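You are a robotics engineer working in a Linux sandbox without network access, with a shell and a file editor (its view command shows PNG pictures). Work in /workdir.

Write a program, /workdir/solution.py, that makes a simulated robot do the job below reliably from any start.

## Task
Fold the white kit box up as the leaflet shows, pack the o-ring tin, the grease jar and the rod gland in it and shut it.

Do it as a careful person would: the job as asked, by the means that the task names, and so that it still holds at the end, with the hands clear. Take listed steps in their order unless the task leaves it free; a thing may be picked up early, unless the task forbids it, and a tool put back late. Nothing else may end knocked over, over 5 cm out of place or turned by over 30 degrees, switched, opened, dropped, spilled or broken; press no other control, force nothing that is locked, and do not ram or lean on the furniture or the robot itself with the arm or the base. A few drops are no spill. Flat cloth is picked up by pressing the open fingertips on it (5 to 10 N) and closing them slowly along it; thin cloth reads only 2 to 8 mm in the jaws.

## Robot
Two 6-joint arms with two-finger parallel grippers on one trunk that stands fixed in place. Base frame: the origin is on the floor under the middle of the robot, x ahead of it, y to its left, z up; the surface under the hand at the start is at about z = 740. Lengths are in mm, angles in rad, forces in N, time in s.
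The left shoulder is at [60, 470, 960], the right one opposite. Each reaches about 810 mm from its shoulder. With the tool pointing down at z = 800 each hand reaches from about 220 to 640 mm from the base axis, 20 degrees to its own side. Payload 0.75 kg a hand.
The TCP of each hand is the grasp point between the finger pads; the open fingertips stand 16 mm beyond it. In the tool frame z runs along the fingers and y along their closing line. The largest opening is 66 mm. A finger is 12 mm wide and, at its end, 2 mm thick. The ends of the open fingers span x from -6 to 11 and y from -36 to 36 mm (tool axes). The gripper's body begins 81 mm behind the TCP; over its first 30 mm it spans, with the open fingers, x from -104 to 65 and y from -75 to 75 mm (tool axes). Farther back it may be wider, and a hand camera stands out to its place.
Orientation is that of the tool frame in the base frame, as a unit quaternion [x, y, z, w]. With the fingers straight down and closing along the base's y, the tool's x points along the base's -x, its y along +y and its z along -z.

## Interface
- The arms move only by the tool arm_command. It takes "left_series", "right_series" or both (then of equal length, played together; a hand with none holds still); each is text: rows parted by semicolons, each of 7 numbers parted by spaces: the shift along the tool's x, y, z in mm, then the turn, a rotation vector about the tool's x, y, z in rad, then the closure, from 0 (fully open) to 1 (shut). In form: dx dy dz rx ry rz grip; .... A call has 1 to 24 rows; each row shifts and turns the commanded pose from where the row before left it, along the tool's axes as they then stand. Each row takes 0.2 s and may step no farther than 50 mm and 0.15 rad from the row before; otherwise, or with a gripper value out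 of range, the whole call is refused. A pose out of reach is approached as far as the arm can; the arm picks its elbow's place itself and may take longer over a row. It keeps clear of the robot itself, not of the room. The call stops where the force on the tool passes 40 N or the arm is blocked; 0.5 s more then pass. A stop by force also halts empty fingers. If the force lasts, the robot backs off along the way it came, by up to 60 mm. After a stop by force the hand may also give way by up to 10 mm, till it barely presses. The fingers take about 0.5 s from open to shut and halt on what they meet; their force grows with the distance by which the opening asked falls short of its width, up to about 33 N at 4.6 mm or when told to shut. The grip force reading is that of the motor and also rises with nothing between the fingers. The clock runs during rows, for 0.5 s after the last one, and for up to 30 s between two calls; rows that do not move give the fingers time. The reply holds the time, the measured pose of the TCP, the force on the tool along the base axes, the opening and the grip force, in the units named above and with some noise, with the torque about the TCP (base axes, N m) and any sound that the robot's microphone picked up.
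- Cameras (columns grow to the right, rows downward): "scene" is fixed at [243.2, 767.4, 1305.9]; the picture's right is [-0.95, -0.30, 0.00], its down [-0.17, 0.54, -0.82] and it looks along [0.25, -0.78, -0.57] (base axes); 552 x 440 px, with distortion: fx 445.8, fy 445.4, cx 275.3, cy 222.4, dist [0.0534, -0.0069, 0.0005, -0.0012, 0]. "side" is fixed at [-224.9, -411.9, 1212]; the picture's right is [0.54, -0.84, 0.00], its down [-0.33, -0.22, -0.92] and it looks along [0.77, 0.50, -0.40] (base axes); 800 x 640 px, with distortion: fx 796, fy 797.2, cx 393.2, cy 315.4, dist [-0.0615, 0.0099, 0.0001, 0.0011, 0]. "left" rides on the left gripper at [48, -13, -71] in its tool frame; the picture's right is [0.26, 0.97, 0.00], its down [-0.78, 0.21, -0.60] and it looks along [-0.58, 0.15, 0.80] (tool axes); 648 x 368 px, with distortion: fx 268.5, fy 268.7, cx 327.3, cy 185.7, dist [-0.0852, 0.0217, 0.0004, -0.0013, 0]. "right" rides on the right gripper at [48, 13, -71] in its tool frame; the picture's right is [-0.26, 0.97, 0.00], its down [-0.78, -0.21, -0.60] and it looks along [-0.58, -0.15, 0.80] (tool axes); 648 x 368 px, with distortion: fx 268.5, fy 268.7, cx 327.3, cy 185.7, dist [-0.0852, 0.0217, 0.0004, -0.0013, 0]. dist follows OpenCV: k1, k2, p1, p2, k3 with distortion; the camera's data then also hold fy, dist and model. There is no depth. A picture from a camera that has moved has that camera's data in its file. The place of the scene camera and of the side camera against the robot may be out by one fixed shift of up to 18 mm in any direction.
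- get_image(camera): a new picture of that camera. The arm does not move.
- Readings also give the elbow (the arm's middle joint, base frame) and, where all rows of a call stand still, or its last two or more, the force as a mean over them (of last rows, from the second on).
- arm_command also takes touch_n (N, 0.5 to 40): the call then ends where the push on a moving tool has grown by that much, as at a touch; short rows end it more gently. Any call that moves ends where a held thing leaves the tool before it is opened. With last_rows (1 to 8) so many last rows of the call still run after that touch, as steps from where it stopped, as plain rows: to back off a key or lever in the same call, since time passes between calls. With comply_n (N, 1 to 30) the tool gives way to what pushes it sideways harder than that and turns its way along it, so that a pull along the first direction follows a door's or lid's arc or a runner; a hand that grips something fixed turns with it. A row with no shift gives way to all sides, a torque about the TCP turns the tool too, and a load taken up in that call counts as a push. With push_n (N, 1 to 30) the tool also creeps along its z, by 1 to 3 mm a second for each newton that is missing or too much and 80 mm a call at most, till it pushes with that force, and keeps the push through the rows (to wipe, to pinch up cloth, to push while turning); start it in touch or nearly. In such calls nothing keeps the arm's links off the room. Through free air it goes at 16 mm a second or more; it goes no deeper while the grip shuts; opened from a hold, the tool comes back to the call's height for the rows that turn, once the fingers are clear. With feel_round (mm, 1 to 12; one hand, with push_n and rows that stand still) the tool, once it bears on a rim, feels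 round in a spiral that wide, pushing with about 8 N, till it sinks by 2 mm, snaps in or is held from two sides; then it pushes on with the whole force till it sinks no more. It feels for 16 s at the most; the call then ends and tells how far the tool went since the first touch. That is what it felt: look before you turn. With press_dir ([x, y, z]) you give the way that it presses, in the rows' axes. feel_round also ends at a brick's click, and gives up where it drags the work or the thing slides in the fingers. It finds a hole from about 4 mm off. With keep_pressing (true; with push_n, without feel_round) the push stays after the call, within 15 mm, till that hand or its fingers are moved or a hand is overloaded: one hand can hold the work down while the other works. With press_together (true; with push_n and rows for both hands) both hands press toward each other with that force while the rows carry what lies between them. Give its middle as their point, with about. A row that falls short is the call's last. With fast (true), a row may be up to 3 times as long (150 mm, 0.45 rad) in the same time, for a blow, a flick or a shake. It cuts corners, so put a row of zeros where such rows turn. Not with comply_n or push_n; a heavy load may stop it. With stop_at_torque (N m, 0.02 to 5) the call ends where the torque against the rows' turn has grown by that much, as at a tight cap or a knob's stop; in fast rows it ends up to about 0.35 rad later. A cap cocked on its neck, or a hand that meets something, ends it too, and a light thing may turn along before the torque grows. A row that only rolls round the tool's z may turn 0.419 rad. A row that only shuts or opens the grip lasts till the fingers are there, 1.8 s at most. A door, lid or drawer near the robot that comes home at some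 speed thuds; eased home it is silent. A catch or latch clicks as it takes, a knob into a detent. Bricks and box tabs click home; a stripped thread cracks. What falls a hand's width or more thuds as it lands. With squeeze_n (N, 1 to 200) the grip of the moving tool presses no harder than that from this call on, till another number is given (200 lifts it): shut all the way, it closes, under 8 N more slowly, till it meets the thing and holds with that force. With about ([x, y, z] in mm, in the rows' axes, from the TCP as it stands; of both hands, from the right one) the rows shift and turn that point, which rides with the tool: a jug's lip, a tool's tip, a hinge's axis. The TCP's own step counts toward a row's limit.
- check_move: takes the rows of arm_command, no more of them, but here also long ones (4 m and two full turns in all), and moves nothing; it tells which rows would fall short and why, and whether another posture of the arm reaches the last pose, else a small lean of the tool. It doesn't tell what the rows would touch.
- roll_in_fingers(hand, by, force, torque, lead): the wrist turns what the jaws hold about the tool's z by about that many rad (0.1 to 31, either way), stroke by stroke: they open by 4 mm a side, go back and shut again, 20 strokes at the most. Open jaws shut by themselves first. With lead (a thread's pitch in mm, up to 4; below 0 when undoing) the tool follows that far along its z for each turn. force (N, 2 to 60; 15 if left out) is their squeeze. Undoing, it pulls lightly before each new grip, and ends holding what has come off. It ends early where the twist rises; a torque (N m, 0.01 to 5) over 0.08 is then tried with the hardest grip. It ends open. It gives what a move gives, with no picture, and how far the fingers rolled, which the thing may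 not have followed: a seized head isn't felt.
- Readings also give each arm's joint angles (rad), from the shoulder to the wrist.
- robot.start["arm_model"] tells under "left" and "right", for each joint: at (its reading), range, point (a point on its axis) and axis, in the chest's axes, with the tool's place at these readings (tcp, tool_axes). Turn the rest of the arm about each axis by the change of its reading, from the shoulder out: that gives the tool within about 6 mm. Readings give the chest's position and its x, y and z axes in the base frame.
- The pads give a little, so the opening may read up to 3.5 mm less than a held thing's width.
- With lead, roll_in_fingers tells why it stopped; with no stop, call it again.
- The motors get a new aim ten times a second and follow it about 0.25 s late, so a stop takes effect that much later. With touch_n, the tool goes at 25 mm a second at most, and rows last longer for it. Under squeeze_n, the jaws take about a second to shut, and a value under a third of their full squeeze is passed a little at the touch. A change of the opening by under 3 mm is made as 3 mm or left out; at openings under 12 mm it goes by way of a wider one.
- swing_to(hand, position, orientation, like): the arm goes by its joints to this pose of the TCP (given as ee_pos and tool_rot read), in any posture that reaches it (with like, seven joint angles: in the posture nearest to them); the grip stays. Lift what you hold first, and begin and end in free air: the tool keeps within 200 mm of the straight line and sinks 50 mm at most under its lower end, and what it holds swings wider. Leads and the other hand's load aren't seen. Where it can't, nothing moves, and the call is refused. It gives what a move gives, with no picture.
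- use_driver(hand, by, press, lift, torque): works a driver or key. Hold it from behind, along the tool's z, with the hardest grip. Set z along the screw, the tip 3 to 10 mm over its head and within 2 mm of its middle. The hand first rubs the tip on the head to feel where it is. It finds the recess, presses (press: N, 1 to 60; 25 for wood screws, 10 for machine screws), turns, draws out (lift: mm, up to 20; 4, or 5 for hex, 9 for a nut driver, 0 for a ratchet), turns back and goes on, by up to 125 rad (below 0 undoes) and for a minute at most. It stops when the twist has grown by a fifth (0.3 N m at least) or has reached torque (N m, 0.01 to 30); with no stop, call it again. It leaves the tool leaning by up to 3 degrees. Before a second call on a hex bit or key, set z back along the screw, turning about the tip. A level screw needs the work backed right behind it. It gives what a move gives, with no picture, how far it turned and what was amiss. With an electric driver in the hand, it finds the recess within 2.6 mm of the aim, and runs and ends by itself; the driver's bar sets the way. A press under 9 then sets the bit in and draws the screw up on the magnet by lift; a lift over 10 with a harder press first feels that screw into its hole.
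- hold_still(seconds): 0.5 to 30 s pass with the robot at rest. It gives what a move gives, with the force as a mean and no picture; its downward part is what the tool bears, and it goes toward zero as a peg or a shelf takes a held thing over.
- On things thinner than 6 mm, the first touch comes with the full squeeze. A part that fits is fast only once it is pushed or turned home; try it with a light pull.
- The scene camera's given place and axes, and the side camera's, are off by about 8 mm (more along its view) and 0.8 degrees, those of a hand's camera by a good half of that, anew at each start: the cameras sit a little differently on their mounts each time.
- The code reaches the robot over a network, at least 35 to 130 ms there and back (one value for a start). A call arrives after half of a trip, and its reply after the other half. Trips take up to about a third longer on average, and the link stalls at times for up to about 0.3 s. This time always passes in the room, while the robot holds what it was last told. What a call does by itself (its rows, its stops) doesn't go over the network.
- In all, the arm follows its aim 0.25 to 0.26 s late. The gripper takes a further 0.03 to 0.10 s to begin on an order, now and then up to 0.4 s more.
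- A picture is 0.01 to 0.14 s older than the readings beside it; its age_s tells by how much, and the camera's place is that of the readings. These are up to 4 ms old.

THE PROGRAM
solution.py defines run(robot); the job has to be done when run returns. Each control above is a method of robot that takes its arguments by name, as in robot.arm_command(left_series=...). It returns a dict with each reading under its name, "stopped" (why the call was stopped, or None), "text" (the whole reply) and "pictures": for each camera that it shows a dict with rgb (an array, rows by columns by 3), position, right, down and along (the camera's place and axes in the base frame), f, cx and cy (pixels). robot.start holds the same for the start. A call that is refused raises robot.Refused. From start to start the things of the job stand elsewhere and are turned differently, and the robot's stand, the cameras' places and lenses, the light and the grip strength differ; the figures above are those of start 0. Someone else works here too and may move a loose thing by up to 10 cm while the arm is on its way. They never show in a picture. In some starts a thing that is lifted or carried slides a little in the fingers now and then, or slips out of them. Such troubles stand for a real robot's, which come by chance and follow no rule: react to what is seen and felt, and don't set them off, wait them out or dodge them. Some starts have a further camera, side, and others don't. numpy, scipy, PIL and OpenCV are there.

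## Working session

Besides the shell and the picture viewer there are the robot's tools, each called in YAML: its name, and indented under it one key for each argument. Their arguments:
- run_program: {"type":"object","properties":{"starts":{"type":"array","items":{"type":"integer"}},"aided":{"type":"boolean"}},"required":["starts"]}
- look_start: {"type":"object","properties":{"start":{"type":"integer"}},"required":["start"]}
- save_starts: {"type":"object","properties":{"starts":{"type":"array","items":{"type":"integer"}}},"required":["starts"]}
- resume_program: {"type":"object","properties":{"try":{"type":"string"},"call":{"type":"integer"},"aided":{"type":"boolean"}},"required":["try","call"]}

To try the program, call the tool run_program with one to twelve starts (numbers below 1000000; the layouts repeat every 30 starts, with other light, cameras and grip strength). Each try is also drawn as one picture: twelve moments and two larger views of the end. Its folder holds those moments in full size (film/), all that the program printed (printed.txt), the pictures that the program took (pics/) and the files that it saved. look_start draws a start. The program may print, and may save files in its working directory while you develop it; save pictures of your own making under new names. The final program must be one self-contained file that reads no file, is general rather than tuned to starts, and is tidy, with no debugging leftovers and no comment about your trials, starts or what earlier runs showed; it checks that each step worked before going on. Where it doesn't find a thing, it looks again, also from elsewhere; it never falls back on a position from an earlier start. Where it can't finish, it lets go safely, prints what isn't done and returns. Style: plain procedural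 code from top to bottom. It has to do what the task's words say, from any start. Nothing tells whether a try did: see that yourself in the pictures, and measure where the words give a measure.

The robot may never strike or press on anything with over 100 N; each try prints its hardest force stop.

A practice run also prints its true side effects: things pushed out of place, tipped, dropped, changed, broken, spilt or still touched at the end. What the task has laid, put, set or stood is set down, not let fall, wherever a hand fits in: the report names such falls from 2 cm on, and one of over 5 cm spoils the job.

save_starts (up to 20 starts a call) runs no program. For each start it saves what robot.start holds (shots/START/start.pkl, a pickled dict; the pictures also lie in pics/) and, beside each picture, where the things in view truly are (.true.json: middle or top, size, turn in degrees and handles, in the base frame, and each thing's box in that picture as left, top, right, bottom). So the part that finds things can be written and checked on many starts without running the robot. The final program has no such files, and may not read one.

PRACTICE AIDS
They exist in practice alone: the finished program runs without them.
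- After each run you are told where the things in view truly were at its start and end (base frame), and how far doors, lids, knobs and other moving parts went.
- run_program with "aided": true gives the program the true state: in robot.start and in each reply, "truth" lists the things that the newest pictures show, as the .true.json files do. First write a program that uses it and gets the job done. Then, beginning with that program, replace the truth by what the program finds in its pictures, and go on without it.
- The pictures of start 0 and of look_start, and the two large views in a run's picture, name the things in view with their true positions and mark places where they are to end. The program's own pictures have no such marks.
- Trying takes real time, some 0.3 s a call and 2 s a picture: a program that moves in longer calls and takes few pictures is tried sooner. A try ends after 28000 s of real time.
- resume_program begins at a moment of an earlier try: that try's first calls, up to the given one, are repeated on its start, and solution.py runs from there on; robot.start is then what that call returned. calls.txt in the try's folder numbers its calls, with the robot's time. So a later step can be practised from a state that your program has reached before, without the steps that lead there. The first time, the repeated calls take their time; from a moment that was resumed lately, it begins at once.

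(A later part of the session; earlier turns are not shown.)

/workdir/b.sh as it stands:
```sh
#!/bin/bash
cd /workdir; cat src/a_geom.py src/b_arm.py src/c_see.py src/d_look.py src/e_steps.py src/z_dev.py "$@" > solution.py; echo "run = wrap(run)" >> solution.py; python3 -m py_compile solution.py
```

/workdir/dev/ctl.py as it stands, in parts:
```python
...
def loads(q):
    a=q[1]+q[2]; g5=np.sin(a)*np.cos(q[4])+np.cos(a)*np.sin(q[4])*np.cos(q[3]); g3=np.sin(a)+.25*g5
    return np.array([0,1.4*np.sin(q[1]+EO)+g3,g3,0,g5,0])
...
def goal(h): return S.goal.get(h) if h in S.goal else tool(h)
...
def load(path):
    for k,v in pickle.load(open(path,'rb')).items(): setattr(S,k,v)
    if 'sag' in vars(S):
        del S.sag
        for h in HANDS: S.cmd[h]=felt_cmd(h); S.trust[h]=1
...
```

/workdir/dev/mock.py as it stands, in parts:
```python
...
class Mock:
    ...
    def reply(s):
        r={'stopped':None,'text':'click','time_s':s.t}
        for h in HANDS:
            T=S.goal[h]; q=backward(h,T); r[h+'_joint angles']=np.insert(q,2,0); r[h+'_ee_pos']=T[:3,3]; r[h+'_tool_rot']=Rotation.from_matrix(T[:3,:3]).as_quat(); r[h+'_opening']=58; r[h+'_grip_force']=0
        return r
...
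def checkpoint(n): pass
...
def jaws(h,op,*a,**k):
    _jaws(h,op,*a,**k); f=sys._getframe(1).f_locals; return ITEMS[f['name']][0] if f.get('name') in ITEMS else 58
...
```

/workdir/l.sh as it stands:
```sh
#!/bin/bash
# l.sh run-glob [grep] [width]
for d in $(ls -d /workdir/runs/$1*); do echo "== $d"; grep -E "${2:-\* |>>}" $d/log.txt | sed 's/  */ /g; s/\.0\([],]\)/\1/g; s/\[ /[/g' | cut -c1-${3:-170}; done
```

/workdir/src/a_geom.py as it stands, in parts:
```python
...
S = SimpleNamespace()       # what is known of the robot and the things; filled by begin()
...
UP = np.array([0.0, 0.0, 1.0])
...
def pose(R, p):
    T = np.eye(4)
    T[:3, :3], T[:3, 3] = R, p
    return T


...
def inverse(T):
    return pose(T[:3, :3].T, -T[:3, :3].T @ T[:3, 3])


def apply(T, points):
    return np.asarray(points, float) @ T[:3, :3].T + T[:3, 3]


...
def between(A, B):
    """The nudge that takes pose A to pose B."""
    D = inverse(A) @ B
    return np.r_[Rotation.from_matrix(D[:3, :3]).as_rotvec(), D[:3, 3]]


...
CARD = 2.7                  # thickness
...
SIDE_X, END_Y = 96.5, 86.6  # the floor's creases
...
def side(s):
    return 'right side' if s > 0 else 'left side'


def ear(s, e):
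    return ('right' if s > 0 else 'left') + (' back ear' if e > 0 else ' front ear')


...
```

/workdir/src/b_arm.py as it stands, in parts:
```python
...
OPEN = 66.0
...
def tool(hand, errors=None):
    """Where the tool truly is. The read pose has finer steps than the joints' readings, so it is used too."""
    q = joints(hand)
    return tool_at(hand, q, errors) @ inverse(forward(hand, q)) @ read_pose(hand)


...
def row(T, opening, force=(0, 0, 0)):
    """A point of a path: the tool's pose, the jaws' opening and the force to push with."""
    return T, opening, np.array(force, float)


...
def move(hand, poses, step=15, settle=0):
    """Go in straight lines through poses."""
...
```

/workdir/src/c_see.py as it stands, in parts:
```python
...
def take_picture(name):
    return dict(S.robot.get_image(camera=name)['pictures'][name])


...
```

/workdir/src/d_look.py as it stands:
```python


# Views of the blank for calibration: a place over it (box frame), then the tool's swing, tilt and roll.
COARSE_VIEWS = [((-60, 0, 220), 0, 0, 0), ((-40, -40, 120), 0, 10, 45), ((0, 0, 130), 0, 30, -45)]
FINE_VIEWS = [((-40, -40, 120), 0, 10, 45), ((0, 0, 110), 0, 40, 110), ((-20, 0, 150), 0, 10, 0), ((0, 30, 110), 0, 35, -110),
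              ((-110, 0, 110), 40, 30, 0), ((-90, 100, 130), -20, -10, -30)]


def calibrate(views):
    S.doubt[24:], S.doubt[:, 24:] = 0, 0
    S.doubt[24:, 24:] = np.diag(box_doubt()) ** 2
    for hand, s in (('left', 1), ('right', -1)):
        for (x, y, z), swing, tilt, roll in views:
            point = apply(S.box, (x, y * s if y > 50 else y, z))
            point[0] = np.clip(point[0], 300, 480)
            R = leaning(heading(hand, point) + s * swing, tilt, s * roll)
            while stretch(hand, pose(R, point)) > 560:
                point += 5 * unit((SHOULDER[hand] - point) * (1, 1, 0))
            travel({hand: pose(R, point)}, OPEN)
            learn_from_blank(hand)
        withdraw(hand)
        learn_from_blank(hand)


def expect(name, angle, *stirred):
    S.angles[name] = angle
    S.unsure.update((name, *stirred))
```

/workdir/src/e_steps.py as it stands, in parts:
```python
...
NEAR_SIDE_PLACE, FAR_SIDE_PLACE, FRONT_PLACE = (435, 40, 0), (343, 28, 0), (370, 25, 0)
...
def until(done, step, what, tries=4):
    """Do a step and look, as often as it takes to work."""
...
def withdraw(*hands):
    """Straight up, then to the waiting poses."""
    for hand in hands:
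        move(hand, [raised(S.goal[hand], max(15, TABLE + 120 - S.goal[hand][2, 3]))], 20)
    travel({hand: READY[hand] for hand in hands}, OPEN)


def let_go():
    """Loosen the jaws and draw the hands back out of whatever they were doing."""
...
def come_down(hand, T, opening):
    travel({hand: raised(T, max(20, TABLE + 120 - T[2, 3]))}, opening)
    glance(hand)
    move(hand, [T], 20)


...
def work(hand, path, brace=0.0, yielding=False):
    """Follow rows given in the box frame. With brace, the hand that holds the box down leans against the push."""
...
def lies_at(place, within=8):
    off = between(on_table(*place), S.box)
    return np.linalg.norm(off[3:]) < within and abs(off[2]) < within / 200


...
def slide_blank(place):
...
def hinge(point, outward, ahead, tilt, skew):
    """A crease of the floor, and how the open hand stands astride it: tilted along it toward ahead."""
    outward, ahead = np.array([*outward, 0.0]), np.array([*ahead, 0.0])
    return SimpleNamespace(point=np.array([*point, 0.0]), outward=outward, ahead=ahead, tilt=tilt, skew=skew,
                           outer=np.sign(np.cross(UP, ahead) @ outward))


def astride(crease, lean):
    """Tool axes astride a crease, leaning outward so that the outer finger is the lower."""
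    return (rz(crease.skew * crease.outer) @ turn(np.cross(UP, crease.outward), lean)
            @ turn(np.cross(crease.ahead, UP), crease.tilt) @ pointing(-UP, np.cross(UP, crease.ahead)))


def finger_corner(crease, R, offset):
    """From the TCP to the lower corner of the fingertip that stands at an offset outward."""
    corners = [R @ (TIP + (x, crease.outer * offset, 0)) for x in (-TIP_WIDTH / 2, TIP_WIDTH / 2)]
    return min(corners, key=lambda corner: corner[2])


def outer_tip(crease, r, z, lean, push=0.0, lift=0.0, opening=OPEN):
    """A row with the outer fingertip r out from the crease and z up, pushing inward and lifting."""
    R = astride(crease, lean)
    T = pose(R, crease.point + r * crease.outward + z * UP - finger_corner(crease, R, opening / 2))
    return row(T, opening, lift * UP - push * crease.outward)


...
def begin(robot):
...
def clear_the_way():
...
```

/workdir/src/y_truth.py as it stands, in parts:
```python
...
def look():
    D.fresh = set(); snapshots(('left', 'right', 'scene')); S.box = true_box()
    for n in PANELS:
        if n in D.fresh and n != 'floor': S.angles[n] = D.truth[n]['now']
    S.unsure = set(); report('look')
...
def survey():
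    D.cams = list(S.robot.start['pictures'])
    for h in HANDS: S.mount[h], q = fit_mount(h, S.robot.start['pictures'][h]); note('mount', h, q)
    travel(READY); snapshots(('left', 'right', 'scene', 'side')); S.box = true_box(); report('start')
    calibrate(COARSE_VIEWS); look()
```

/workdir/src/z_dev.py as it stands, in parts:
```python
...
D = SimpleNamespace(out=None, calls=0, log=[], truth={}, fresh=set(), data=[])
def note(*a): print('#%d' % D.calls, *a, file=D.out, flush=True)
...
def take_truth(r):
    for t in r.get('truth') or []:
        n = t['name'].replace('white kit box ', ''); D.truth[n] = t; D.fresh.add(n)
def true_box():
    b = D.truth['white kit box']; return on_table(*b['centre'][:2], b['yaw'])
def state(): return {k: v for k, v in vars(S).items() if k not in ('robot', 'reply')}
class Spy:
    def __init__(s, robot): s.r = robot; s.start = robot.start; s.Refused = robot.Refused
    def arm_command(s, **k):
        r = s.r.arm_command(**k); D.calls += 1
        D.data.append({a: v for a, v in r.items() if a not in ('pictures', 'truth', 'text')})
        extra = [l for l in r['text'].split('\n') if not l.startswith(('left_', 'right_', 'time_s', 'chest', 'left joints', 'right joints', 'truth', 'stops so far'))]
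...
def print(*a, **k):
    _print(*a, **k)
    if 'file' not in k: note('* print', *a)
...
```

```bash
cd /workdir; python3 - <<'EOF'
p='src/z_dev.py'; s=open(p).read()
s=s.replace('''        n = t['name'].replace('white kit box ', ''); D.truth[n] = t; D.fresh.add(n)
''','''        n = t['name'].replace('white kit box ', ''); D.truth[n] = t; D.fresh.add(n)
    now = {t['name'].replace('white kit box ', ''): t for t in r.get('truth') or []}
    for s in (1, -1):
        for e in (1, -1):
            if side(s) not in now and ear(s, e) in now and 'white kit box' in now:
                p = apply(inverse(true_box()), now[ear(s, e)]['pivot']); a = np.array(now[ear(s, e)]['axis']) @ true_box()[:3, :3]
                a = a * np.sign(a[0] * (p[0] - s * SIDE_X) + a[2] * (p[2] - 1.35))
                D.truth[side(s)] = dict(now=float(np.degrees(np.arctan2(a[2], s * a[0])))); D.fresh.add(side(s))
''')
s+='''def restore_at(run, call):
    L = [e for e in pickle.load(open('/workdir/runs/%s/log.pkl' % run, 'rb')) if e['call'] <= call]
    assert L[-1]['call'] == call
    vars(S).update(pickle.loads(L[-1]['S'])); D.calls = call; D.cams = ['scene']
    for e in L[-3:]: take_truth(e)
'''
open(p,'w').write(s)
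EOF
cat > dev/x1.py <<'EOF'
def snap(tag, hand):
    p = take_picture(hand); cv2.imwrite('s%03d_%s.png' % (D.calls, tag), p['rgb'][..., ::-1]); take_picture('scene')
    off = between(S.goal[hand], tool(hand))
    note('* ', tag, 'w', S.reply[hand + '_opening'], S.reply[hand + '_grip_force'], 'side %.1f' % D.truth[side(1)]['now'], D.truth['white kit box']['centre'], 'rot', np.degrees(off[:3]), 'F', S.reply[hand + '_wrist_force'], S.reply[hand + '_torque'])
def trial(hand, crease, lean):
    def levering(angle, z, down, opening):
        R = astride(crease, lean - angle)
        return row(pose(R, crease.point - 4.5 * crease.outward + (CARD + z) * UP - finger_corner(crease, R, -29)), opening, -down * UP)
    move(hand, [S.box @ levering(0, 12, 0, OPEN)[0]]); jaws(hand, OPEN)
    work(hand, [levering(0, z, down, OPEN) for z, down in ((7, 0), (3, 0), (0, 0), (0, 2), (0, 4))]); snap('down', hand)
    jaws(hand, 58, 2); snap('close', hand)
    work(hand, [levering(0, 0, down, 58) for down in (7, 12, 12)]); snap('press', hand)
    jaws(hand, 50, squeeze_n=8); snap('pinch', hand)
    for a in (1.5, 3, 5, 8):
        work(hand, [levering(a, 0, 12, 50)]); snap('a%d' % a, hand)
    w = S.reply[hand + '_opening']; jaws(hand, w + 3, 1, squeeze_n=200)
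    work(hand, [levering(8, z, down, w + 3) for z, down in ((0, 6), (0, 0), (5, 0), (12, 0))]); snap('after', hand); S.box = true_box()
def run(robot):
    S.robot, S.reply = robot, robot.start; restore_at('052_start0', 162); S.box = true_box()
    crease = hinge((SIDE_X, 60), (1, 0), (0, -1), 12, 4)
    come_down('left', S.box @ outer_tip(crease, 62, 30, 0)[0], OPEN)
    trial('left', crease, 2.5)
    trial('left', hinge((SIDE_X, 60), (1, 0), (0, -1), 24, 4), 2.5)
EOF
./b.sh src/y_truth.py dev/x1.py
```

```text
(no output)
```

resume_program:
  try: "052_start0"
  call: 162
  aided: true

```text
start 0: the program ran to its end; ended at 303 s after 63 calls; force stops 0; side effects: none; picture: runs/053_start0/film.png
truly, at the start (base frame, mm): white kit box middle [455.0, 49.0, 741.0], turned 8.0 degrees; o-ring tin middle [486.0, -245.0, 751.0], turned 2.0 degrees; white kit box inside top [455.0, 51.0, 743.0], turned 8.0 degrees; grease jar middle [586.0, -260.0, 752.0], turned -37.0 degrees; rod gland middle [350.0, -176.0, 751.0], turned -132.0 degrees; white kit box left side middle [333.0, 32.0, 741.0], turned to 0.0 degrees (shut 90.0, open 0.0); white kit box left back ear middle [318.0, 143.0, 741.0], turned to 0.0 degrees (shut 90.0, open 0.0); white kit box inner wall middle [479.0, -122.0, 741.0], turned to -0.0 degrees (shut 90.0, open 0.0); white kit box back wall middle [439.0, 161.0, 741.0], turned to -0.0 degrees (shut 90.0, open 0.0); white kit box left front ear middle [349.0, -80.0, 741.0], turned to -0.0 degrees (shut 90.0, open 0.0); white kit box wall top middle [475.0, -93.0, 741.0], turned to -0.0 degrees (shut 90.0, open 0.0); white kit box left lid wing middle [312.0, 256.0, 741.0], turned to 0.0 degrees (shut 90.0,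 open 0.0); white kit box front wall middle [470.0, -63.0, 741.0], turned to -0.0 degrees (shut 90.0, open 0.0); white kit box lid middle [424.0, 268.0, 741.0], turned to 0.0 degrees (shut 90.0, open 0.0); white kit box right side middle [577.0, 66.0, 741.0], turned to 0.0 degrees (shut 90.0, open 0.0); white kit box right back ear middle [561.0, 177.0, 741.0], turned to 0.0 degrees (shut 90.0, open 0.0)
truly, at the end (base frame, mm): white kit box middle [349.0, 29.0, 741.0], turned 1.0 degrees; o-ring tin middle [486.0, -245.0, 751.0], turned 2.0 degrees; white kit box inside top [349.0, 31.0, 743.0], turned 1.0 degrees; grease jar middle [586.0, -260.0, 752.0], turned -37.0 degrees; rod gland middle [349.0, -261.0, 751.0], turned -134.0 degrees; white kit box right back ear middle [470.0, 143.0, 742.0], turned to 0.3 degrees (shut 90.0, open 0.0); white kit box right side middle [472.0, 31.0, 742.0], turned to 0.2 degrees (shut 90.0, open 0.0); white kit box back wall middle [347.0, 142.0, 742.0], turned to 0.0 degrees (shut 90.0, open 0.0); white kit box right lid wing middle [458.0, 255.0, 742.0], turned to 0.3 degrees (shut 90.0, open 0.0); white kit box right front ear middle [473.0, -82.0, 742.0], turned to 0.1 degrees (shut 90.0, open 0.0); white kit box lid middle [346.0, 250.0, 742.0], turned to -0.0 degrees (shut 90.0, open 0.0); white kit box front wall middle [350.0, -84.0, 742.0], turned to 0.1 degrees (shut 90.0, open 0.0); white kit box left side middle [252.0, 28.0, 768.0], turned to 89.0 degrees (shut 90.0, open 0.0); white kit box wall top middle [351.0, -114.0, 742.0], turned to -0.1 degrees (shut 90.0, open 0.0); white kit box left back ear middle [233.0, 135.0, 768.0], turned to -35.4 degrees (shut 90.0, open 0.0); white kit box inner wall middle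 [351.0, -144.0, 742.0], turned to 0.1 degrees (shut 90.0, open 0.0)
truly, parts that move: white kit box left side turns from 90 (shut) to 0 (open) degrees: 0 at the start, 0 to 159 on the way, 89 at the end; white kit box left back ear turns from 90 (shut) to 0 (open) degrees: 0 at the start, -71.4 to 0 on the way, -35.4 at the end; white kit box inner wall turns from 90 (shut) to 0 (open) degrees: -0 at the start, -0 to 0.1 on the way, 0.1 at the end; white kit box back wall turns from 90 (shut) to 0 (open) degrees: -0 at the start, -0.1 to 0.1 on the way, 0 at the end; white kit box left front ear turns from 90 (shut) to 0 (open) degrees: -0 at the start, -71.4 to -0 on the way, -35.4 at the end; white kit box wall top turns from 90 (shut) to 0 (open) degrees: -0 at the start, -0.1 to -0 on the way, -0.1 at the end; white kit box left lid wing turns from 90 (shut) to 0 (open) degrees: 0 at the start, 0 to 0.3 on the way, 0.3 at the end; white kit box front wall turns from 90 (shut) to 0 (open) degrees: -0 at the start, -0.1 to 0.3 on the way, 0.1 at the end
```

```bash
cd /workdir; ./l.sh 053 '\* |>>|crash' 160; python3 - <<'EOF'
import cv2,glob,numpy as np
fs=sorted(glob.glob('/workdir/runs/053_start0/s*_*.png'))
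ims=[cv2.imread(f) for f in fs]
cv2.imwrite('/workdir/v/a.png',np.vstack([np.hstack([ims[i] for i in r]) for r in ((0,3),(5,7))]))
EOF
```

```text
== /workdir/runs/053_start0
#170 * down w 65.7 0.0 side 0.2 [354, 29, 742] rot [0. -0. -0.4] F [-4.2, 3.5, 11.4] [0, -0.77, 0.14]
#173 * close w 58.6 3.0 side 0.1 [355, 29, 741] rot [0. -0. -0.1] F [-3.1, 2.6, 9.6] [0.02, -0.12, 0.01]
#176 * press w 58.6 2.9 side 0.0 [355, 29, 741] rot [0.1 -0. -0.1] F [2.9, -2.2, 19.4] [0.31, 0.02, -0.1]
#179 * pinch w 57.8 7.4 side 0.1 [355, 29, 741] rot [-0.1 -0.2 -0. ] F [2.9, -1.4, 20.6] [0.09, -0.13, -0.11]
#182 * a1 w 57.5 6.9 side 1.7 [354, 29, 741] rot [-0. 0.2 -0.4] F [20.4, -14.1, 7.5] [0.14, 0.69, -0.07]
#185 * a3 w 57.5 6.3 side 3.2 [354, 29, 741] rot [0.2 0.2 -0.5] F [19.6, -15.4, 6.8] [0.09, 0.68, -0.09]
#188 * a5 w 57.3 6.0 side 5.3 [354, 29, 741] rot [0.3 0.3 -0.6] F [20.1, -14.9, 5.9] [0.11, 0.69, -0.05]
#191 * a8 w 57.3 5.9 side 8.2 [354, 29, 741] rot [0.7 0.1 -0.7] F [18, -14.5, 5.6] [0.09, 0.76, -0.02]
#195 * after w 59.8 0.0 side 0.1 [351, 28, 741] rot [0.6 0.7 -0.1] F [-2.3, 3, -8.4] [-0.31, -0.24, 0.05]
#200 * down w 65.3 0.0 side 0.1 [351, 28, 741] rot [0.2 0.1 -0.4] F [-14.9, 11.1, 12] [-0.07, -0.55, 0.34]
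#203 * close w 58.6 0.5 side 0.1 [352, 28, 741] rot [0.1 0. -0.4] F [-7.1, 5.6, 10.4] [0.19, 0.05, -0.15]
#206 * press w 58.2 0.1 side 0.1 [352, 28, 741] rot [-0. -0.1 -0.4] F [-1.3, 1.2, 22.4] [0.3, -0.06, -0.02]
#209 * pinch w 55.4 6.6 side 0.1 [352, 28, 741] rot [-0.2 0. -0.4] F [-4.8, 5.3, 20.2] [-0.14, -0.14, 0.12]
#212 * a1 w 55.2 5.6 side 1.3 [351, 29, 741] rot [0.3 0.3 -0.7] F [19.5, -11.5, 4.7] [-0.03, 0.57, -0.02]
#215 * a3 w 55.2 5.4 side 2.2 [351, 29, 741] rot [0.6 0.2 -1. ] F [18.5, -11.7, 5.3] [0.02, 0.73, 0.03]
#218 * a5 w 55.2 5.3 side 4.5 [351, 29, 741] rot [0.6 0.2 -1. ] F [17.1, -10.5, 4.8] [0.03, 0.78, 0.02]
#221 * a8 w 55.0 4.9 side 8.0 [351, 29, 741] rot [0.4 0.3 -0.9] F [16.9, -10.3, 5.7] [0.01, 0.71, -0.1]
#225 * after w 58.0 0.1 side 0.2 [349, 29, 741] rot [0.1 0.3 -0.1] F [7.4, -4.5, -10.4] [-0.19, -0.3, 0.16]
#225 * end sim 303 real 42 Sun Dec 27 08:59:26 2026
```

View /workdir/v/a.png

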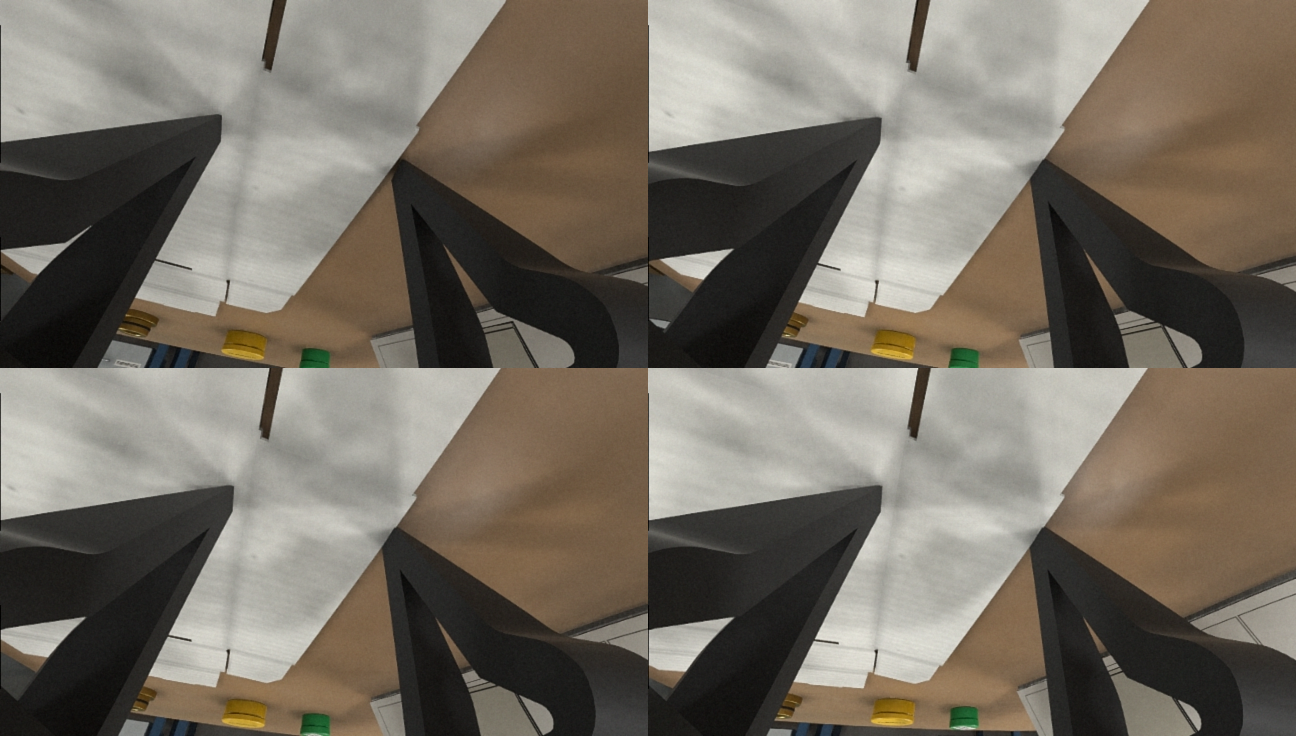

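```bash
cd /workdir; cat > dev/x1.py <<'EOF'
def angle_now(s):
    for c in ('scene', 'left', 'right'):
        D.fresh = set(); take_picture(c)
        if side(s) in D.fresh: break
    return D.truth[side(s)]['now']
def trial(s, hand, rate, press, squeeze, lean, tilt, skew):
    crease = hinge((s * SIDE_X, s * 60), (s, 0), (0, -s), tilt, skew)
    def levering(angle, z, down, opening):
        R = astride(crease, lean - angle)
        return row(pose(R, crease.point - 4.5 * crease.outward + (CARD + z) * UP - finger_corner(crease, R, -29)), opening, -down * UP)
    S.opening[hand] = OPEN; move(hand, [S.box @ levering(0, 14, 0, OPEN)[0]])
    work(hand, [levering(0, z, down, OPEN) for z, down in ((7, 0), (3, 0), (0, 0), (0, 2), (0, 4))])
    w0 = jaws(hand, 58, 2)
    work(hand, [levering(0, 0, press * k, 58) for k in (.6, 1, 1)])
    w1 = jaws(hand, 50, squeeze_n=squeeze); g1 = S.reply[hand + '_grip_force']; ez = tool(hand)[2, 3] - S.goal[hand][2, 3]
    work(hand, [levering(a, 0, press, 50) for a in np.linspace(0, 8.5, int(round(8.5 / rate)) + 1)[1:]])
    w = S.reply[hand + '_opening']
    note('* trial', s, rate, press, squeeze, lean, tilt, skew, w0, w1, g1, '%.1f' % ez, w, S.reply[hand + '_grip_force'], '%.1f' % angle_now(s))
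    jaws(hand, w + 3, 1, squeeze_n=200)
    work(hand, [levering(8.5, z, down, w + 3) for z, down in ((0, 6), (0, 0), (5, 0), (14, 0))]); take_picture('scene'); S.box = true_box()
def run(robot):
    begin(robot); survey(); clear_the_way(); rng = np.random.default_rng(int(S.box[0, 3]))
    for s, place in ((-1, NEAR_SIDE_PLACE), (1, FAR_SIDE_PLACE)):
        until(lambda: lies_at(place, 12), lambda: slide_blank(place), 'slide')
        if s < 0: calibrate(FINE_VIEWS)
        look(); checkpoint('at%d' % s)
        hand = 'right' if s < 0 else 'left'
        for i in range(30):
            try:
                if not lies_at(place, 22): withdraw(hand); slide_blank(place); look()
                if S.goal[hand][2, 3] > 900: come_down(hand, S.box @ outer_tip(hinge((s * SIDE_X, s * 60), (s, 0), (0, -s), 18, 4), 62, 30, 0)[0], OPEN)
                trial(s, hand, rng.choice([1, 2.8]), *[(12, 8), (18, 8), (18, 13), (12, 13)][rng.integers(4)], rng.choice([1.9, 2.5, 3.1]), rng.choice([12, 26]), rng.choice([1, 6]))
            except Failed as r:
                note('* failed', r); let_go(); look()
        withdraw(hand); look()
EOF
./b.sh src/y_truth.py dev/x1.py
```

```text
(no output)
```

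run_program:
  starts: [0,21,3,12]
  aided: true

```text
start 0: the program ran to its end; ended at 1309 s after 904 calls; force stops 4, the hardest at 40 N; side effects: none; picture: runs/054_start0/film.png
truly, at the start (base frame, mm): white kit box middle [455.0, 49.0, 741.0], turned 8.0 degrees; o-ring tin middle [486.0, -245.0, 751.0], turned 2.0 degrees; white kit box inside top [455.0, 51.0, 743.0], turned 8.0 degrees; grease jar middle [586.0, -260.0, 752.0], turned -37.0 degrees; rod gland middle [350.0, -176.0, 751.0], turned -132.0 degrees; white kit box left side middle [333.0, 32.0, 741.0], turned to 0.0 degrees (shut 90.0, open 0.0); white kit box left back ear middle [318.0, 143.0, 741.0], turned to 0.0 degrees (shut 90.0, open 0.0); white kit box inner wall middle [479.0, -122.0, 741.0], turned to -0.0 degrees (shut 90.0, open 0.0); white kit box back wall middle [439.0, 161.0, 741.0], turned to -0.0 degrees (shut 90.0, open 0.0); white kit box left front ear middle [349.0, -80.0, 741.0], turned to -0.0 degrees (shut 90.0, open 0.0); white kit box wall top middle [475.0, -93.0, 741.0], turned to -0.0 degrees (shut 90.0, open 0.0); white kit box left lid wing middle [312.0, 256.0, 741.0], turned to 0.0 degrees (shut 90.0, open 0.0); white kit box front wall middle [470.0, -63.0, 741.0], turned to -0.0 degrees (shut 90.0, open 0.0); white kit box lid middle [424.0, 268.0, 741.0], turned to 0.0 degrees (shut 90.0, open 0.0); white kit box right side middle [577.0, 66.0, 741.0], turned to 0.0 degrees (shut 90.0, open 0.0); white kit box right back ear middle [561.0, 177.0, 741.0], turned to 0.0 degrees (shut 90.0, open 0.0)
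truly, at the end (base frame, mm): white kit box middle [330.0, 36.0, 741.0], turned 5.0 degrees; o-ring tin middle [486.0, -245.0, 751.0], turned 2.0 degrees; white kit box inside top [330.0, 37.0, 743.0], turned 5.0 degrees; grease jar middle [586.0, -260.0, 752.0], turned -37.0 degrees; rod gland middle [349.0, -260.0, 751.0], turned -132.0 degrees; white kit box inner wall middle [344.0, -136.0, 742.0], turned to 0.0 degrees (shut 90.0, open 0.0); white kit box wall top middle [342.0, -107.0, 742.0], turned to 0.3 degrees (shut 90.0, open 0.0); white kit box left front ear middle [217.0, -87.0, 742.0], turned to 0.2 degrees (shut 90.0, open 0.0); white kit box front wall middle [339.0, -77.0, 742.0], turned to 0.4 degrees (shut 90.0, open 0.0); white kit box lid flap middle [303.0, 359.0, 742.0], turned to 0.3 degrees (shut 90.0, open 0.0); white kit box lid middle [312.0, 256.0, 742.0], turned to -0.1 degrees (shut 90.0, open 0.0); white kit box right lid wing middle [424.0, 269.0, 742.0], turned to 0.2 degrees (shut 90.0, open 0.0); white kit box left lid wing middle [199.0, 250.0, 742.0], turned to 0.2 degrees (shut 90.0, open 0.0); white kit box right front ear middle [462.0, -66.0, 742.0], turned to 0.3 degrees (shut 90.0, open 0.0); white kit box back wall middle [321.0, 148.0, 742.0], turned to 0.0 degrees (shut 90.0, open 0.0); white kit box left side middle [207.0, 25.0, 742.0], turned to 0.0 degrees (shut 90.0, open 0.0)
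truly, parts that move: white kit box left side turns from 90 (shut) to 0 (open) degrees: 0 at the start, 0 to 9.3 on the way, 0 at the end; white kit box left back ear turns from 90 (shut) to 0 (open) degrees: 0 at the start, 0 to 0.2 on the way, 0.1 at the end; white kit box inner wall turns from 90 (shut) to 0 (open) degrees: -0 at the start, -0 to 0.1 on the way, 0 at the end; white kit box back wall turns from 90 (shut) to 0 (open) degrees: -0 at the start, -0.1 to 0.2 on the way, 0 at the end; white kit box left front ear turns from 90 (shut) to 0 (open) degrees: -0 at the start, -0 to 0.2 on the way, 0.2 at the end; white kit box wall top turns from 90 (shut) to 0 (open) degrees: -0 at the start, -0.1 to 0.5 on the way, 0.3 at the end; white kit box left lid wing turns from 90 (shut) to 0 (open) degrees: 0 at the start, 0 to 0.3 on the way, 0.2 at the end; white kit box front wall turns from 90 (shut) to 0 (open) degrees: -0 at the start, -0.1 to 0.6 on the way, 0.4 at the end

start 21: the program ran to its end; ended at 1244 s after 889 calls; force stops 5, the hardest at 40 N; side effects: none; picture: runs/054_start21/film.png
truly, at the start (base frame, mm): white kit box middle [454.0, 95.0, 741.0], turned -18.0 degrees; o-ring tin middle [531.0, -234.0, 751.0], turned -166.0 degrees; white kit box inside top [455.0, 96.0, 743.0], turned -18.0 degrees; grease jar middle [319.0, -153.0, 752.0], turned -102.0 degrees; rod gland middle [395.0, -343.0, 751.0], turned 75.0 degrees; white kit box inner wall middle [400.0, -69.0, 741.0], turned to -0.0 degrees (shut 90.0, open 0.0); white kit box wall top middle [409.0, -41.0, 741.0], turned to -0.0 degrees (shut 90.0, open 0.0); white kit box left front ear middle [302.0, 26.0, 741.0], turned to -0.0 degrees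 (shut 90.0, open 0.0); white kit box front wall middle [419.0, -13.0, 741.0], turned to -0.0 degrees (shut 90.0, open 0.0); white kit box left side middle [338.0, 133.0, 741.0], turned to 0.0 degrees (shut 90.0, open 0.0); white kit box right front ear middle [536.0, -51.0, 741.0], turned to -0.0 degrees (shut 90.0, open 0.0); white kit box left back ear middle [373.0, 240.0, 741.0], turned to 0.0 degrees (shut 90.0, open 0.0); white kit box back wall middle [490.0, 202.0, 741.0], turned to -0.0 degrees (shut 90.0, open 0.0); white kit box right side middle [571.0, 56.0, 741.0], turned to 0.0 degrees (shut 90.0, open 0.0); white kit box left lid wing middle [418.0, 343.0, 741.0], turned to 0.0 degrees (shut 90.0, open 0.0)
truly, at the end (base frame, mm): white kit box middle [328.0, 37.0, 741.0], turned 4.0 degrees; o-ring tin middle [531.0, -264.0, 751.0], turned -169.0 degrees; white kit box inside top [328.0, 39.0, 743.0], turned 4.0 degrees; grease jar middle [334.0, -262.0, 752.0], turned -85.0 degrees; rod gland middle [395.0, -343.0, 751.0], turned 75.0 degrees; white kit box inner wall middle [340.0, -135.0, 742.0], turned to 0.0 degrees (shut 90.0, open 0.0); white kit box wall top middle [338.0, -106.0, 742.0], turned to 0.3 degrees (shut 90.0, open 0.0); white kit box left front ear middle [213.0, -84.0, 742.0], turned to 0.2 degrees (shut 90.0, open 0.0); white kit box front wall middle [336.0, -76.0, 742.0], turned to 0.2 degrees (shut 90.0, open 0.0); white kit box lid flap middle [305.0, 361.0, 742.0], turned to 0.2 degrees (shut 90.0, open 0.0); white kit box lid middle [312.0, 258.0, 742.0], turned to -0.1 degrees (shut 90.0, open 0.0); white kit box right lid wing middle [424.0, 269.0, 742.0], turned to 0.2 degrees (shut 90.0, open 0.0); white kit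 box left lid wing middle [200.0, 253.0, 742.0], turned to 0.2 degrees (shut 90.0, open 0.0); white kit box back wall middle [320.0, 150.0, 742.0], turned to 0.0 degrees (shut 90.0, open 0.0); white kit box right front ear middle [459.0, -67.0, 742.0], turned to 0.3 degrees (shut 90.0, open 0.0); white kit box right back ear middle [443.0, 158.0, 742.0], turned to 0.3 degrees (shut 90.0, open 0.0)
truly, parts that move: white kit box inner wall turns from 90 (shut) to 0 (open) degrees: -0 at the start, -0 to 0.2 on the way, 0 at the end; white kit box wall top turns from 90 (shut) to 0 (open) degrees: -0 at the start, -0.2 to 0.5 on the way, 0.3 at the end; white kit box left front ear turns from 90 (shut) to 0 (open) degrees: -0 at the start, -0 to 0.2 on the way, 0.2 at the end; white kit box front wall turns from 90 (shut) to 0 (open) degrees: -0 at the start, -0.1 to 0.6 on the way, 0.2 at the end; white kit box left side turns from 90 (shut) to 0 (open) degrees: 0 at the start, 0 to 9.8 on the way, 0.1 at the end; white kit box right front ear turns from 90 (shut) to 0 (open) degrees: -0 at the start, -0 to 0.3 on the way, 0.3 at the end; white kit box left back ear turns from 90 (shut) to 0 (open) degrees: 0 at the start, 0 to 0.5 on the way, 0.2 at the end; white kit box back wall turns from 90 (shut) to 0 (open) degrees: -0 at the start, -0 to 0.2 on the way, 0 at the end

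start 3: the program ran to its end; ended at 1328 s after 880 calls; force stops 1, the hardest at 40 N; side effects: none; picture: runs/054_start3/film.png
truly, at the start (base frame, mm): white kit box middle [405.0, 93.0, 741.0], turned 8.0 degrees; o-ring tin middle [538.0, -180.0, 751.0], turned -177.0 degrees; white kit box inside top [405.0, 94.0, 743.0], turned 8.0 degrees; grease jar middle [359.0, -160.0, 752.0], turned 95.0 degrees; rod gland middle [637.0, -136.0, 751.0], turned 161.0 degrees; white kit box inner wall middle [431.0, -78.0, 741.0], turned to -0.0 degrees (shut 90.0, open 0.0); white kit box left side middle [284.0, 74.0, 741.0], turned to 0.0 degrees (shut 90.0, open 0.0); white kit box wall top middle [426.0, -49.0, 741.0], turned to -0.0 degrees (shut 90.0, open 0.0); white kit box left front ear middle [300.0, -37.0, 741.0], turned to -0.0 degrees (shut 90.0, open 0.0); white kit box front wall middle [422.0, -19.0, 741.0], turned to -0.0 degrees (shut 90.0, open 0.0); white kit box left back ear middle [267.0, 186.0, 741.0], turned to 0.0 degrees (shut 90.0, open 0.0); white kit box back wall middle [389.0, 205.0, 741.0], turned to -0.0 degrees (shut 90.0, open 0.0); white kit box right front ear middle [544.0, -1.0, 741.0], turned to -0.0 degrees (shut 90.0, open 0.0); white kit box left lid wing middle [261.0, 298.0, 741.0], turned to 0.0 degrees (shut 90.0, open 0.0); white kit box right side middle [527.0, 111.0, 741.0], turned to 0.0 degrees (shut 90.0, open 0.0); white kit box lid middle [373.0, 311.0, 741.0], turned to 0.0 degrees (shut 90.0, open 0.0)
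truly, at the end (base frame, mm): white kit box middle [340.0, 29.0, 741.0], turned 2.0 degrees; o-ring tin middle [548.0, -265.0, 751.0], turned 175.0 degrees; white kit box inside top [340.0, 31.0, 743.0], turned 2.0 degrees; grease jar middle [369.0, -265.0, 752.0], turned 82.0 degrees; rod gland middle [459.0, -282.0, 751.0], turned -163.0 degrees; white kit box inner wall middle [345.0, -144.0, 742.0], turned to -0.0 degrees (shut 90.0, open 0.0); white kit box wall top middle [344.0, -114.0, 742.0], turned to 0.5 degrees (shut 90.0, open 0.0); white kit box left front ear middle [220.0, -87.0, 742.0], turned to 0.2 degrees (shut 90.0, open 0.0); white kit box front wall middle [343.0, -84.0, 742.0], turned to 0.1 degrees (shut 90.0, open 0.0); white kit box lid flap middle [330.0, 354.0, 742.0], turned to 0.5 degrees (shut 90.0, open 0.0); white kit box lid middle [333.0, 250.0, 742.0], turned to -0.1 degrees (shut 90.0, open 0.0); white kit box left lid wing middle [221.0, 250.0, 742.0], turned to 0.5 degrees (shut 90.0, open 0.0); white kit box right lid wing middle [446.0, 257.0, 742.0], turned to 0.3 degrees (shut 90.0, open 0.0); white kit box right front ear middle [466.0, -80.0, 742.0], turned to 0.3 degrees (shut 90.0, open 0.0); white kit box back wall middle [336.0, 142.0, 742.0], turned to 0.0 degrees (shut 90.0, open 0.0); white kit box left side middle [217.0, 25.0, 742.0], turned to 0.1 degrees (shut 90.0, open 0.0)
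truly, parts that move: white kit box inner wall turns from 90 (shut) to 0 (open) degrees: -0 at the start, -0 to 0.2 on the way, -0 at the end; white kit box left side turns from 90 (shut) to 0 (open) degrees: 0 at the start, 0 to 9.8 on the way, 0.1 at the end; white kit box wall top turns from 90 (shut) to 0 (open) degrees: -0 at the start, -0.1 to 0.6 on the way, 0.5 at the end; white kit box left front ear turns from 90 (shut) to 0 (open) degrees: -0 at the start, -0 to 0.3 on the way, 0.2 at the end; white kit box front wall turns from 90 (shut) to 0 (open) degrees: -0 at the start, -0.1 to 0.5 on the way, 0.1 at the end; white kit box left back ear turns from 90 (shut) to 0 (open) degrees: 0 at the start, 0 to 0.3 on the way, 0.1 at the end; white kit box back wall turns from 90 (shut) to 0 (open) degrees: -0 at the start, -0.1 to 0.3 on the way, 0 at the end; white kit box right front ear turns from 90 (shut) to 0 (open) degrees: -0 at the start, -0 to 0.3 on the way, 0.3 at the end

start 12: the program ran to its end; ended at 1334 s after 893 calls; force stops 2, the hardest at 40 N; side effects: none; picture: runs/054_start12/film.png
truly, at the start (base frame, mm): white kit box middle [435.0, 21.0, 741.0], turned -9.0 degrees; o-ring tin middle [310.0, -276.0, 751.0], turned 56.0 degrees; white kit box inside top [435.0, 23.0, 743.0], turned -9.0 degrees; grease jar middle [302.0, -192.0, 752.0], turned 94.0 degrees; rod gland middle [549.0, -233.0, 751.0], turned 180.0 degrees; white kit box left side middle [313.0, 40.0, 741.0], turned to 0.0 degrees (shut 90.0, open 0.0); white kit box left back ear middle [331.0, 151.0, 741.0], turned to 0.0 degrees (shut 90.0, open 0.0); white kit box back wall middle [453.0, 133.0, 741.0], turned to -0.0 degrees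 (shut 90.0, open 0.0); white kit box left front ear middle [296.0, -71.0, 741.0], turned to -0.0 degrees (shut 90.0, open 0.0); white kit box left lid wing middle [359.0, 261.0, 741.0], turned to 0.0 degrees (shut 90.0, open 0.0); white kit box front wall middle [417.0, -91.0, 741.0], turned to -0.0 degrees (shut 90.0, open 0.0); white kit box lid middle [470.0, 240.0, 741.0], turned to 0.0 degrees (shut 90.0, open 0.0); white kit box wall top middle [413.0, -120.0, 741.0], turned to -0.0 degrees (shut 90.0, open 0.0); white kit box right side middle [557.0, 2.0, 741.0], turned to 0.0 degrees (shut 90.0, open 0.0); white kit box right back ear middle [574.0, 113.0, 741.0], turned to 0.0 degrees (shut 90.0, open 0.0); white kit box inner wall middle [408.0, -149.0, 741.0], turned to -0.0 degrees (shut 90.0, open 0.0)
truly, at the end (base frame, mm): white kit box middle [334.0, 30.0, 741.0], turned 3.0 degrees; o-ring tin middle [310.0, -276.0, 751.0], turned 56.0 degrees; white kit box inside top [334.0, 31.0, 743.0], turned 3.0 degrees; grease jar middle [410.0, -262.0, 752.0], turned 75.0 degrees; rod gland middle [544.0, -261.0, 751.0], turned -170.0 degrees; white kit box inner wall middle [344.0, -143.0, 742.0], turned to 0.0 degrees (shut 90.0, open 0.0); white kit box wall top middle [342.0, -113.0, 742.0], turned to 0.3 degrees (shut 90.0, open 0.0); white kit box left front ear middle [218.0, -90.0, 742.0], turned to 0.2 degrees (shut 90.0, open 0.0); white kit box front wall middle [341.0, -83.0, 742.0], turned to 0.5 degrees (shut 90.0, open 0.0); white kit box lid flap middle [316.0, 354.0, 742.0], turned to 0.3 degrees (shut 90.0, open 0.0); white kit box lid middle [322.0, 251.0, 742.0], turned to -0.0 degrees (shut 90.0, open 0.0); white kit box right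 lid wing middle [434.0, 260.0, 742.0], turned to 0.2 degrees (shut 90.0, open 0.0); white kit box left lid wing middle [210.0, 248.0, 742.0], turned to 0.3 degrees (shut 90.0, open 0.0); white kit box right front ear middle [464.0, -76.0, 742.0], turned to 0.3 degrees (shut 90.0, open 0.0); white kit box back wall middle [328.0, 143.0, 742.0], turned to 0.0 degrees (shut 90.0, open 0.0); white kit box left side middle [212.0, 23.0, 742.0], turned to 0.0 degrees (shut 90.0, open 0.0)
truly, parts that move: white kit box left side turns from 90 (shut) to 0 (open) degrees: 0 at the start, 0 to 9.7 on the way, 0 at the end; white kit box left back ear turns from 90 (shut) to 0 (open) degrees: 0 at the start, 0 to 0.1 on the way, 0.1 at the end; white kit box back wall turns from 90 (shut) to 0 (open) degrees: -0 at the start, -0.1 to 0.2 on the way, 0 at the end; white kit box left front ear turns from 90 (shut) to 0 (open) degrees: -0 at the start, -0 to 0.4 on the way, 0.2 at the end; white kit box left lid wing turns from 90 (shut) to 0 (open) degrees: 0 at the start, 0 to 0.5 on the way, 0.3 at the end; white kit box front wall turns from 90 (shut) to 0 (open) degrees: -0 at the start, -0.1 to 0.6 on the way, 0.5 at the end; white kit box lid turns from 90 (shut) to 0 (open) degrees: 0 at the start, -0.2 to 0.1 on the way, -0 at the end; white kit box wall top turns from 90 (shut) to 0 (open) degrees: -0 at the start, -0.2 to 0.5 on the way, 0.3 at the end
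making room for the blank: the jaws missed the rod gland; trying again
slide: stopped in row 5 (right hand): the force on the tool passed its limit at 40 N (the readings are from after the stop); the commanded pose is now the measured one; trying again
```

```bash
cd /workdir; cat > dev/st.py <<'EOF'
import sys,glob,numpy as np
names=sys.argv[2].split()
R=[]
for f in sorted(glob.glob('/workdir/runs/%s*/log.txt'%sys.argv[1])):
    R+=[[int(f.split('start')[1].split('/')[0])]+[float(x) for x in l.split()[3:]] for l in open(f) if '* trial' in l]
R=np.array(R); ok=R[:,-1]>5
for s in (-1,1):
    m=R[:,1]==s
    print('side',s,ok[m].mean().round(2),m.sum())
    for i,n in enumerate(['start','s']+names):
        if i!=1: print('  ',n,' '.join('%g:%d/%d'%(v,ok[m&(R[:,i]==v)].sum(),(m&(R[:,i]==v)).sum()) for v in np.unique(R[m,i])))
np.set_printoptions(precision=1,suppress=True,linewidth=200,threshold=100000)
if len(sys.argv)>3:
    for r in R[~ok][:int(sys.argv[3])]: print(*['%g'%v for v in r])
EOF
python3 dev/st.py 054 "rate press squeeze lean tilt skew" 50; ./l.sh 054 'failed|crash'
```

```text
side -1 0.95 120
   start 0:29/30 3:27/30 12:30/30 21:28/30
   rate 1:51/55 2.8:63/65
   press 12:63/66 18:51/54
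   squeeze 8:50/56 13:64/64
   lean 1.9:47/51 2.5:33/35 3.1:34/34
   tilt 12:56/59 26:58/61
   skew 1:54/57 6:60/63
side 1 0.99 120
   start 0:30/30 3:29/30 12:30/30 21:30/30
   rate 1:56/56 2.8:63/64
   press 12:56/57 18:63/63
   squeeze 8:76/76 13:43/44
   lean 1.9:46/47 2.5:41/41 3.1:32/32
   tilt 12:59/60 26:60/60
   skew 1:55/55 6:64/65
0 -1 2.8 12 8 1.9 26 6 59.4 59.4 5.2 0.7 55.2 0.9 0.3
21 -1 2.8 12 8 2.5 12 6 58 56.5 5.1 0.3 52.2 0 0.4
21 -1 1 12 8 1.9 12 1 59.5 59.5 4.7 0.1 51.1 0.7 0.4
3 -1 1 18 8 1.9 12 6 60.2 60.2 6 0.3 60.2 5.5 0.1
3 -1 1 18 8 2.5 26 1 58.9 57.3 5.9 0.8 50.6 1 0.6
3 -1 1 18 8 1.9 26 1 59.2 58.6 8 0.4 52.2 0.3 0.3
3 1 2.8 12 13 1.9 12 6 58.9 58.6 12.2 0.3 49.9 0.1 0.6
== /workdir/runs/054_start0
#170 * failed stopped in row 1 (right hand): the force on the tool passed its limit at 40 N (the readings are from after the stop); the commanded pose is now the measured
#219 * failed stopped in row 1 (right hand): the force on the tool passed its limit at 40 N (the readings are from after the stop); the commanded pose is now the measured
#368 * failed stopped in row 1 (right hand): the force on the tool passed its limit at 40 N (the readings are from after the stop); the commanded pose is now the measured
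#397 * failed stopped in row 1 (right hand): the force on the tool passed its limit at 40 N (the readings are from after the stop); the commanded pose is now the measured
== /workdir/runs/054_start12
#441 * failed stopped in row 1 (right hand): the force on the tool passed its limit at 40 N (the readings are from after the stop); the commanded pose is now the measured
== /workdir/runs/054_start21
#254 * failed stopped in row 1 (right hand): the force on the tool passed its limit at 40 N (the readings are from after the stop); the commanded pose is now the measured
#333 * failed stopped in row 1 (right hand): the force on the tool passed its limit at 40 N (the readings are from after the stop); the commanded pose is now the measured
#382 * failed stopped in row 1 (right hand): the force on the tool passed its limit at 40 N (the readings are from after the stop); the commanded pose is now the measured
#401 * failed stopped in row 1 (right hand): the force on the tool passed its limit at 40 N (the readings are from after the stop); the commanded pose is now the measured
#467 * failed stopped in row 1 (right hand): the force on the tool passed its limit at 40 N (the readings are from after the stop); the commanded pose is now the measured
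== /workdir/runs/054_start3
#448 * failed stopped in row 1 (right hand): the force on the tool passed its limit at 40 N (the readings are from after the stop); the commanded pose is now the measured
```

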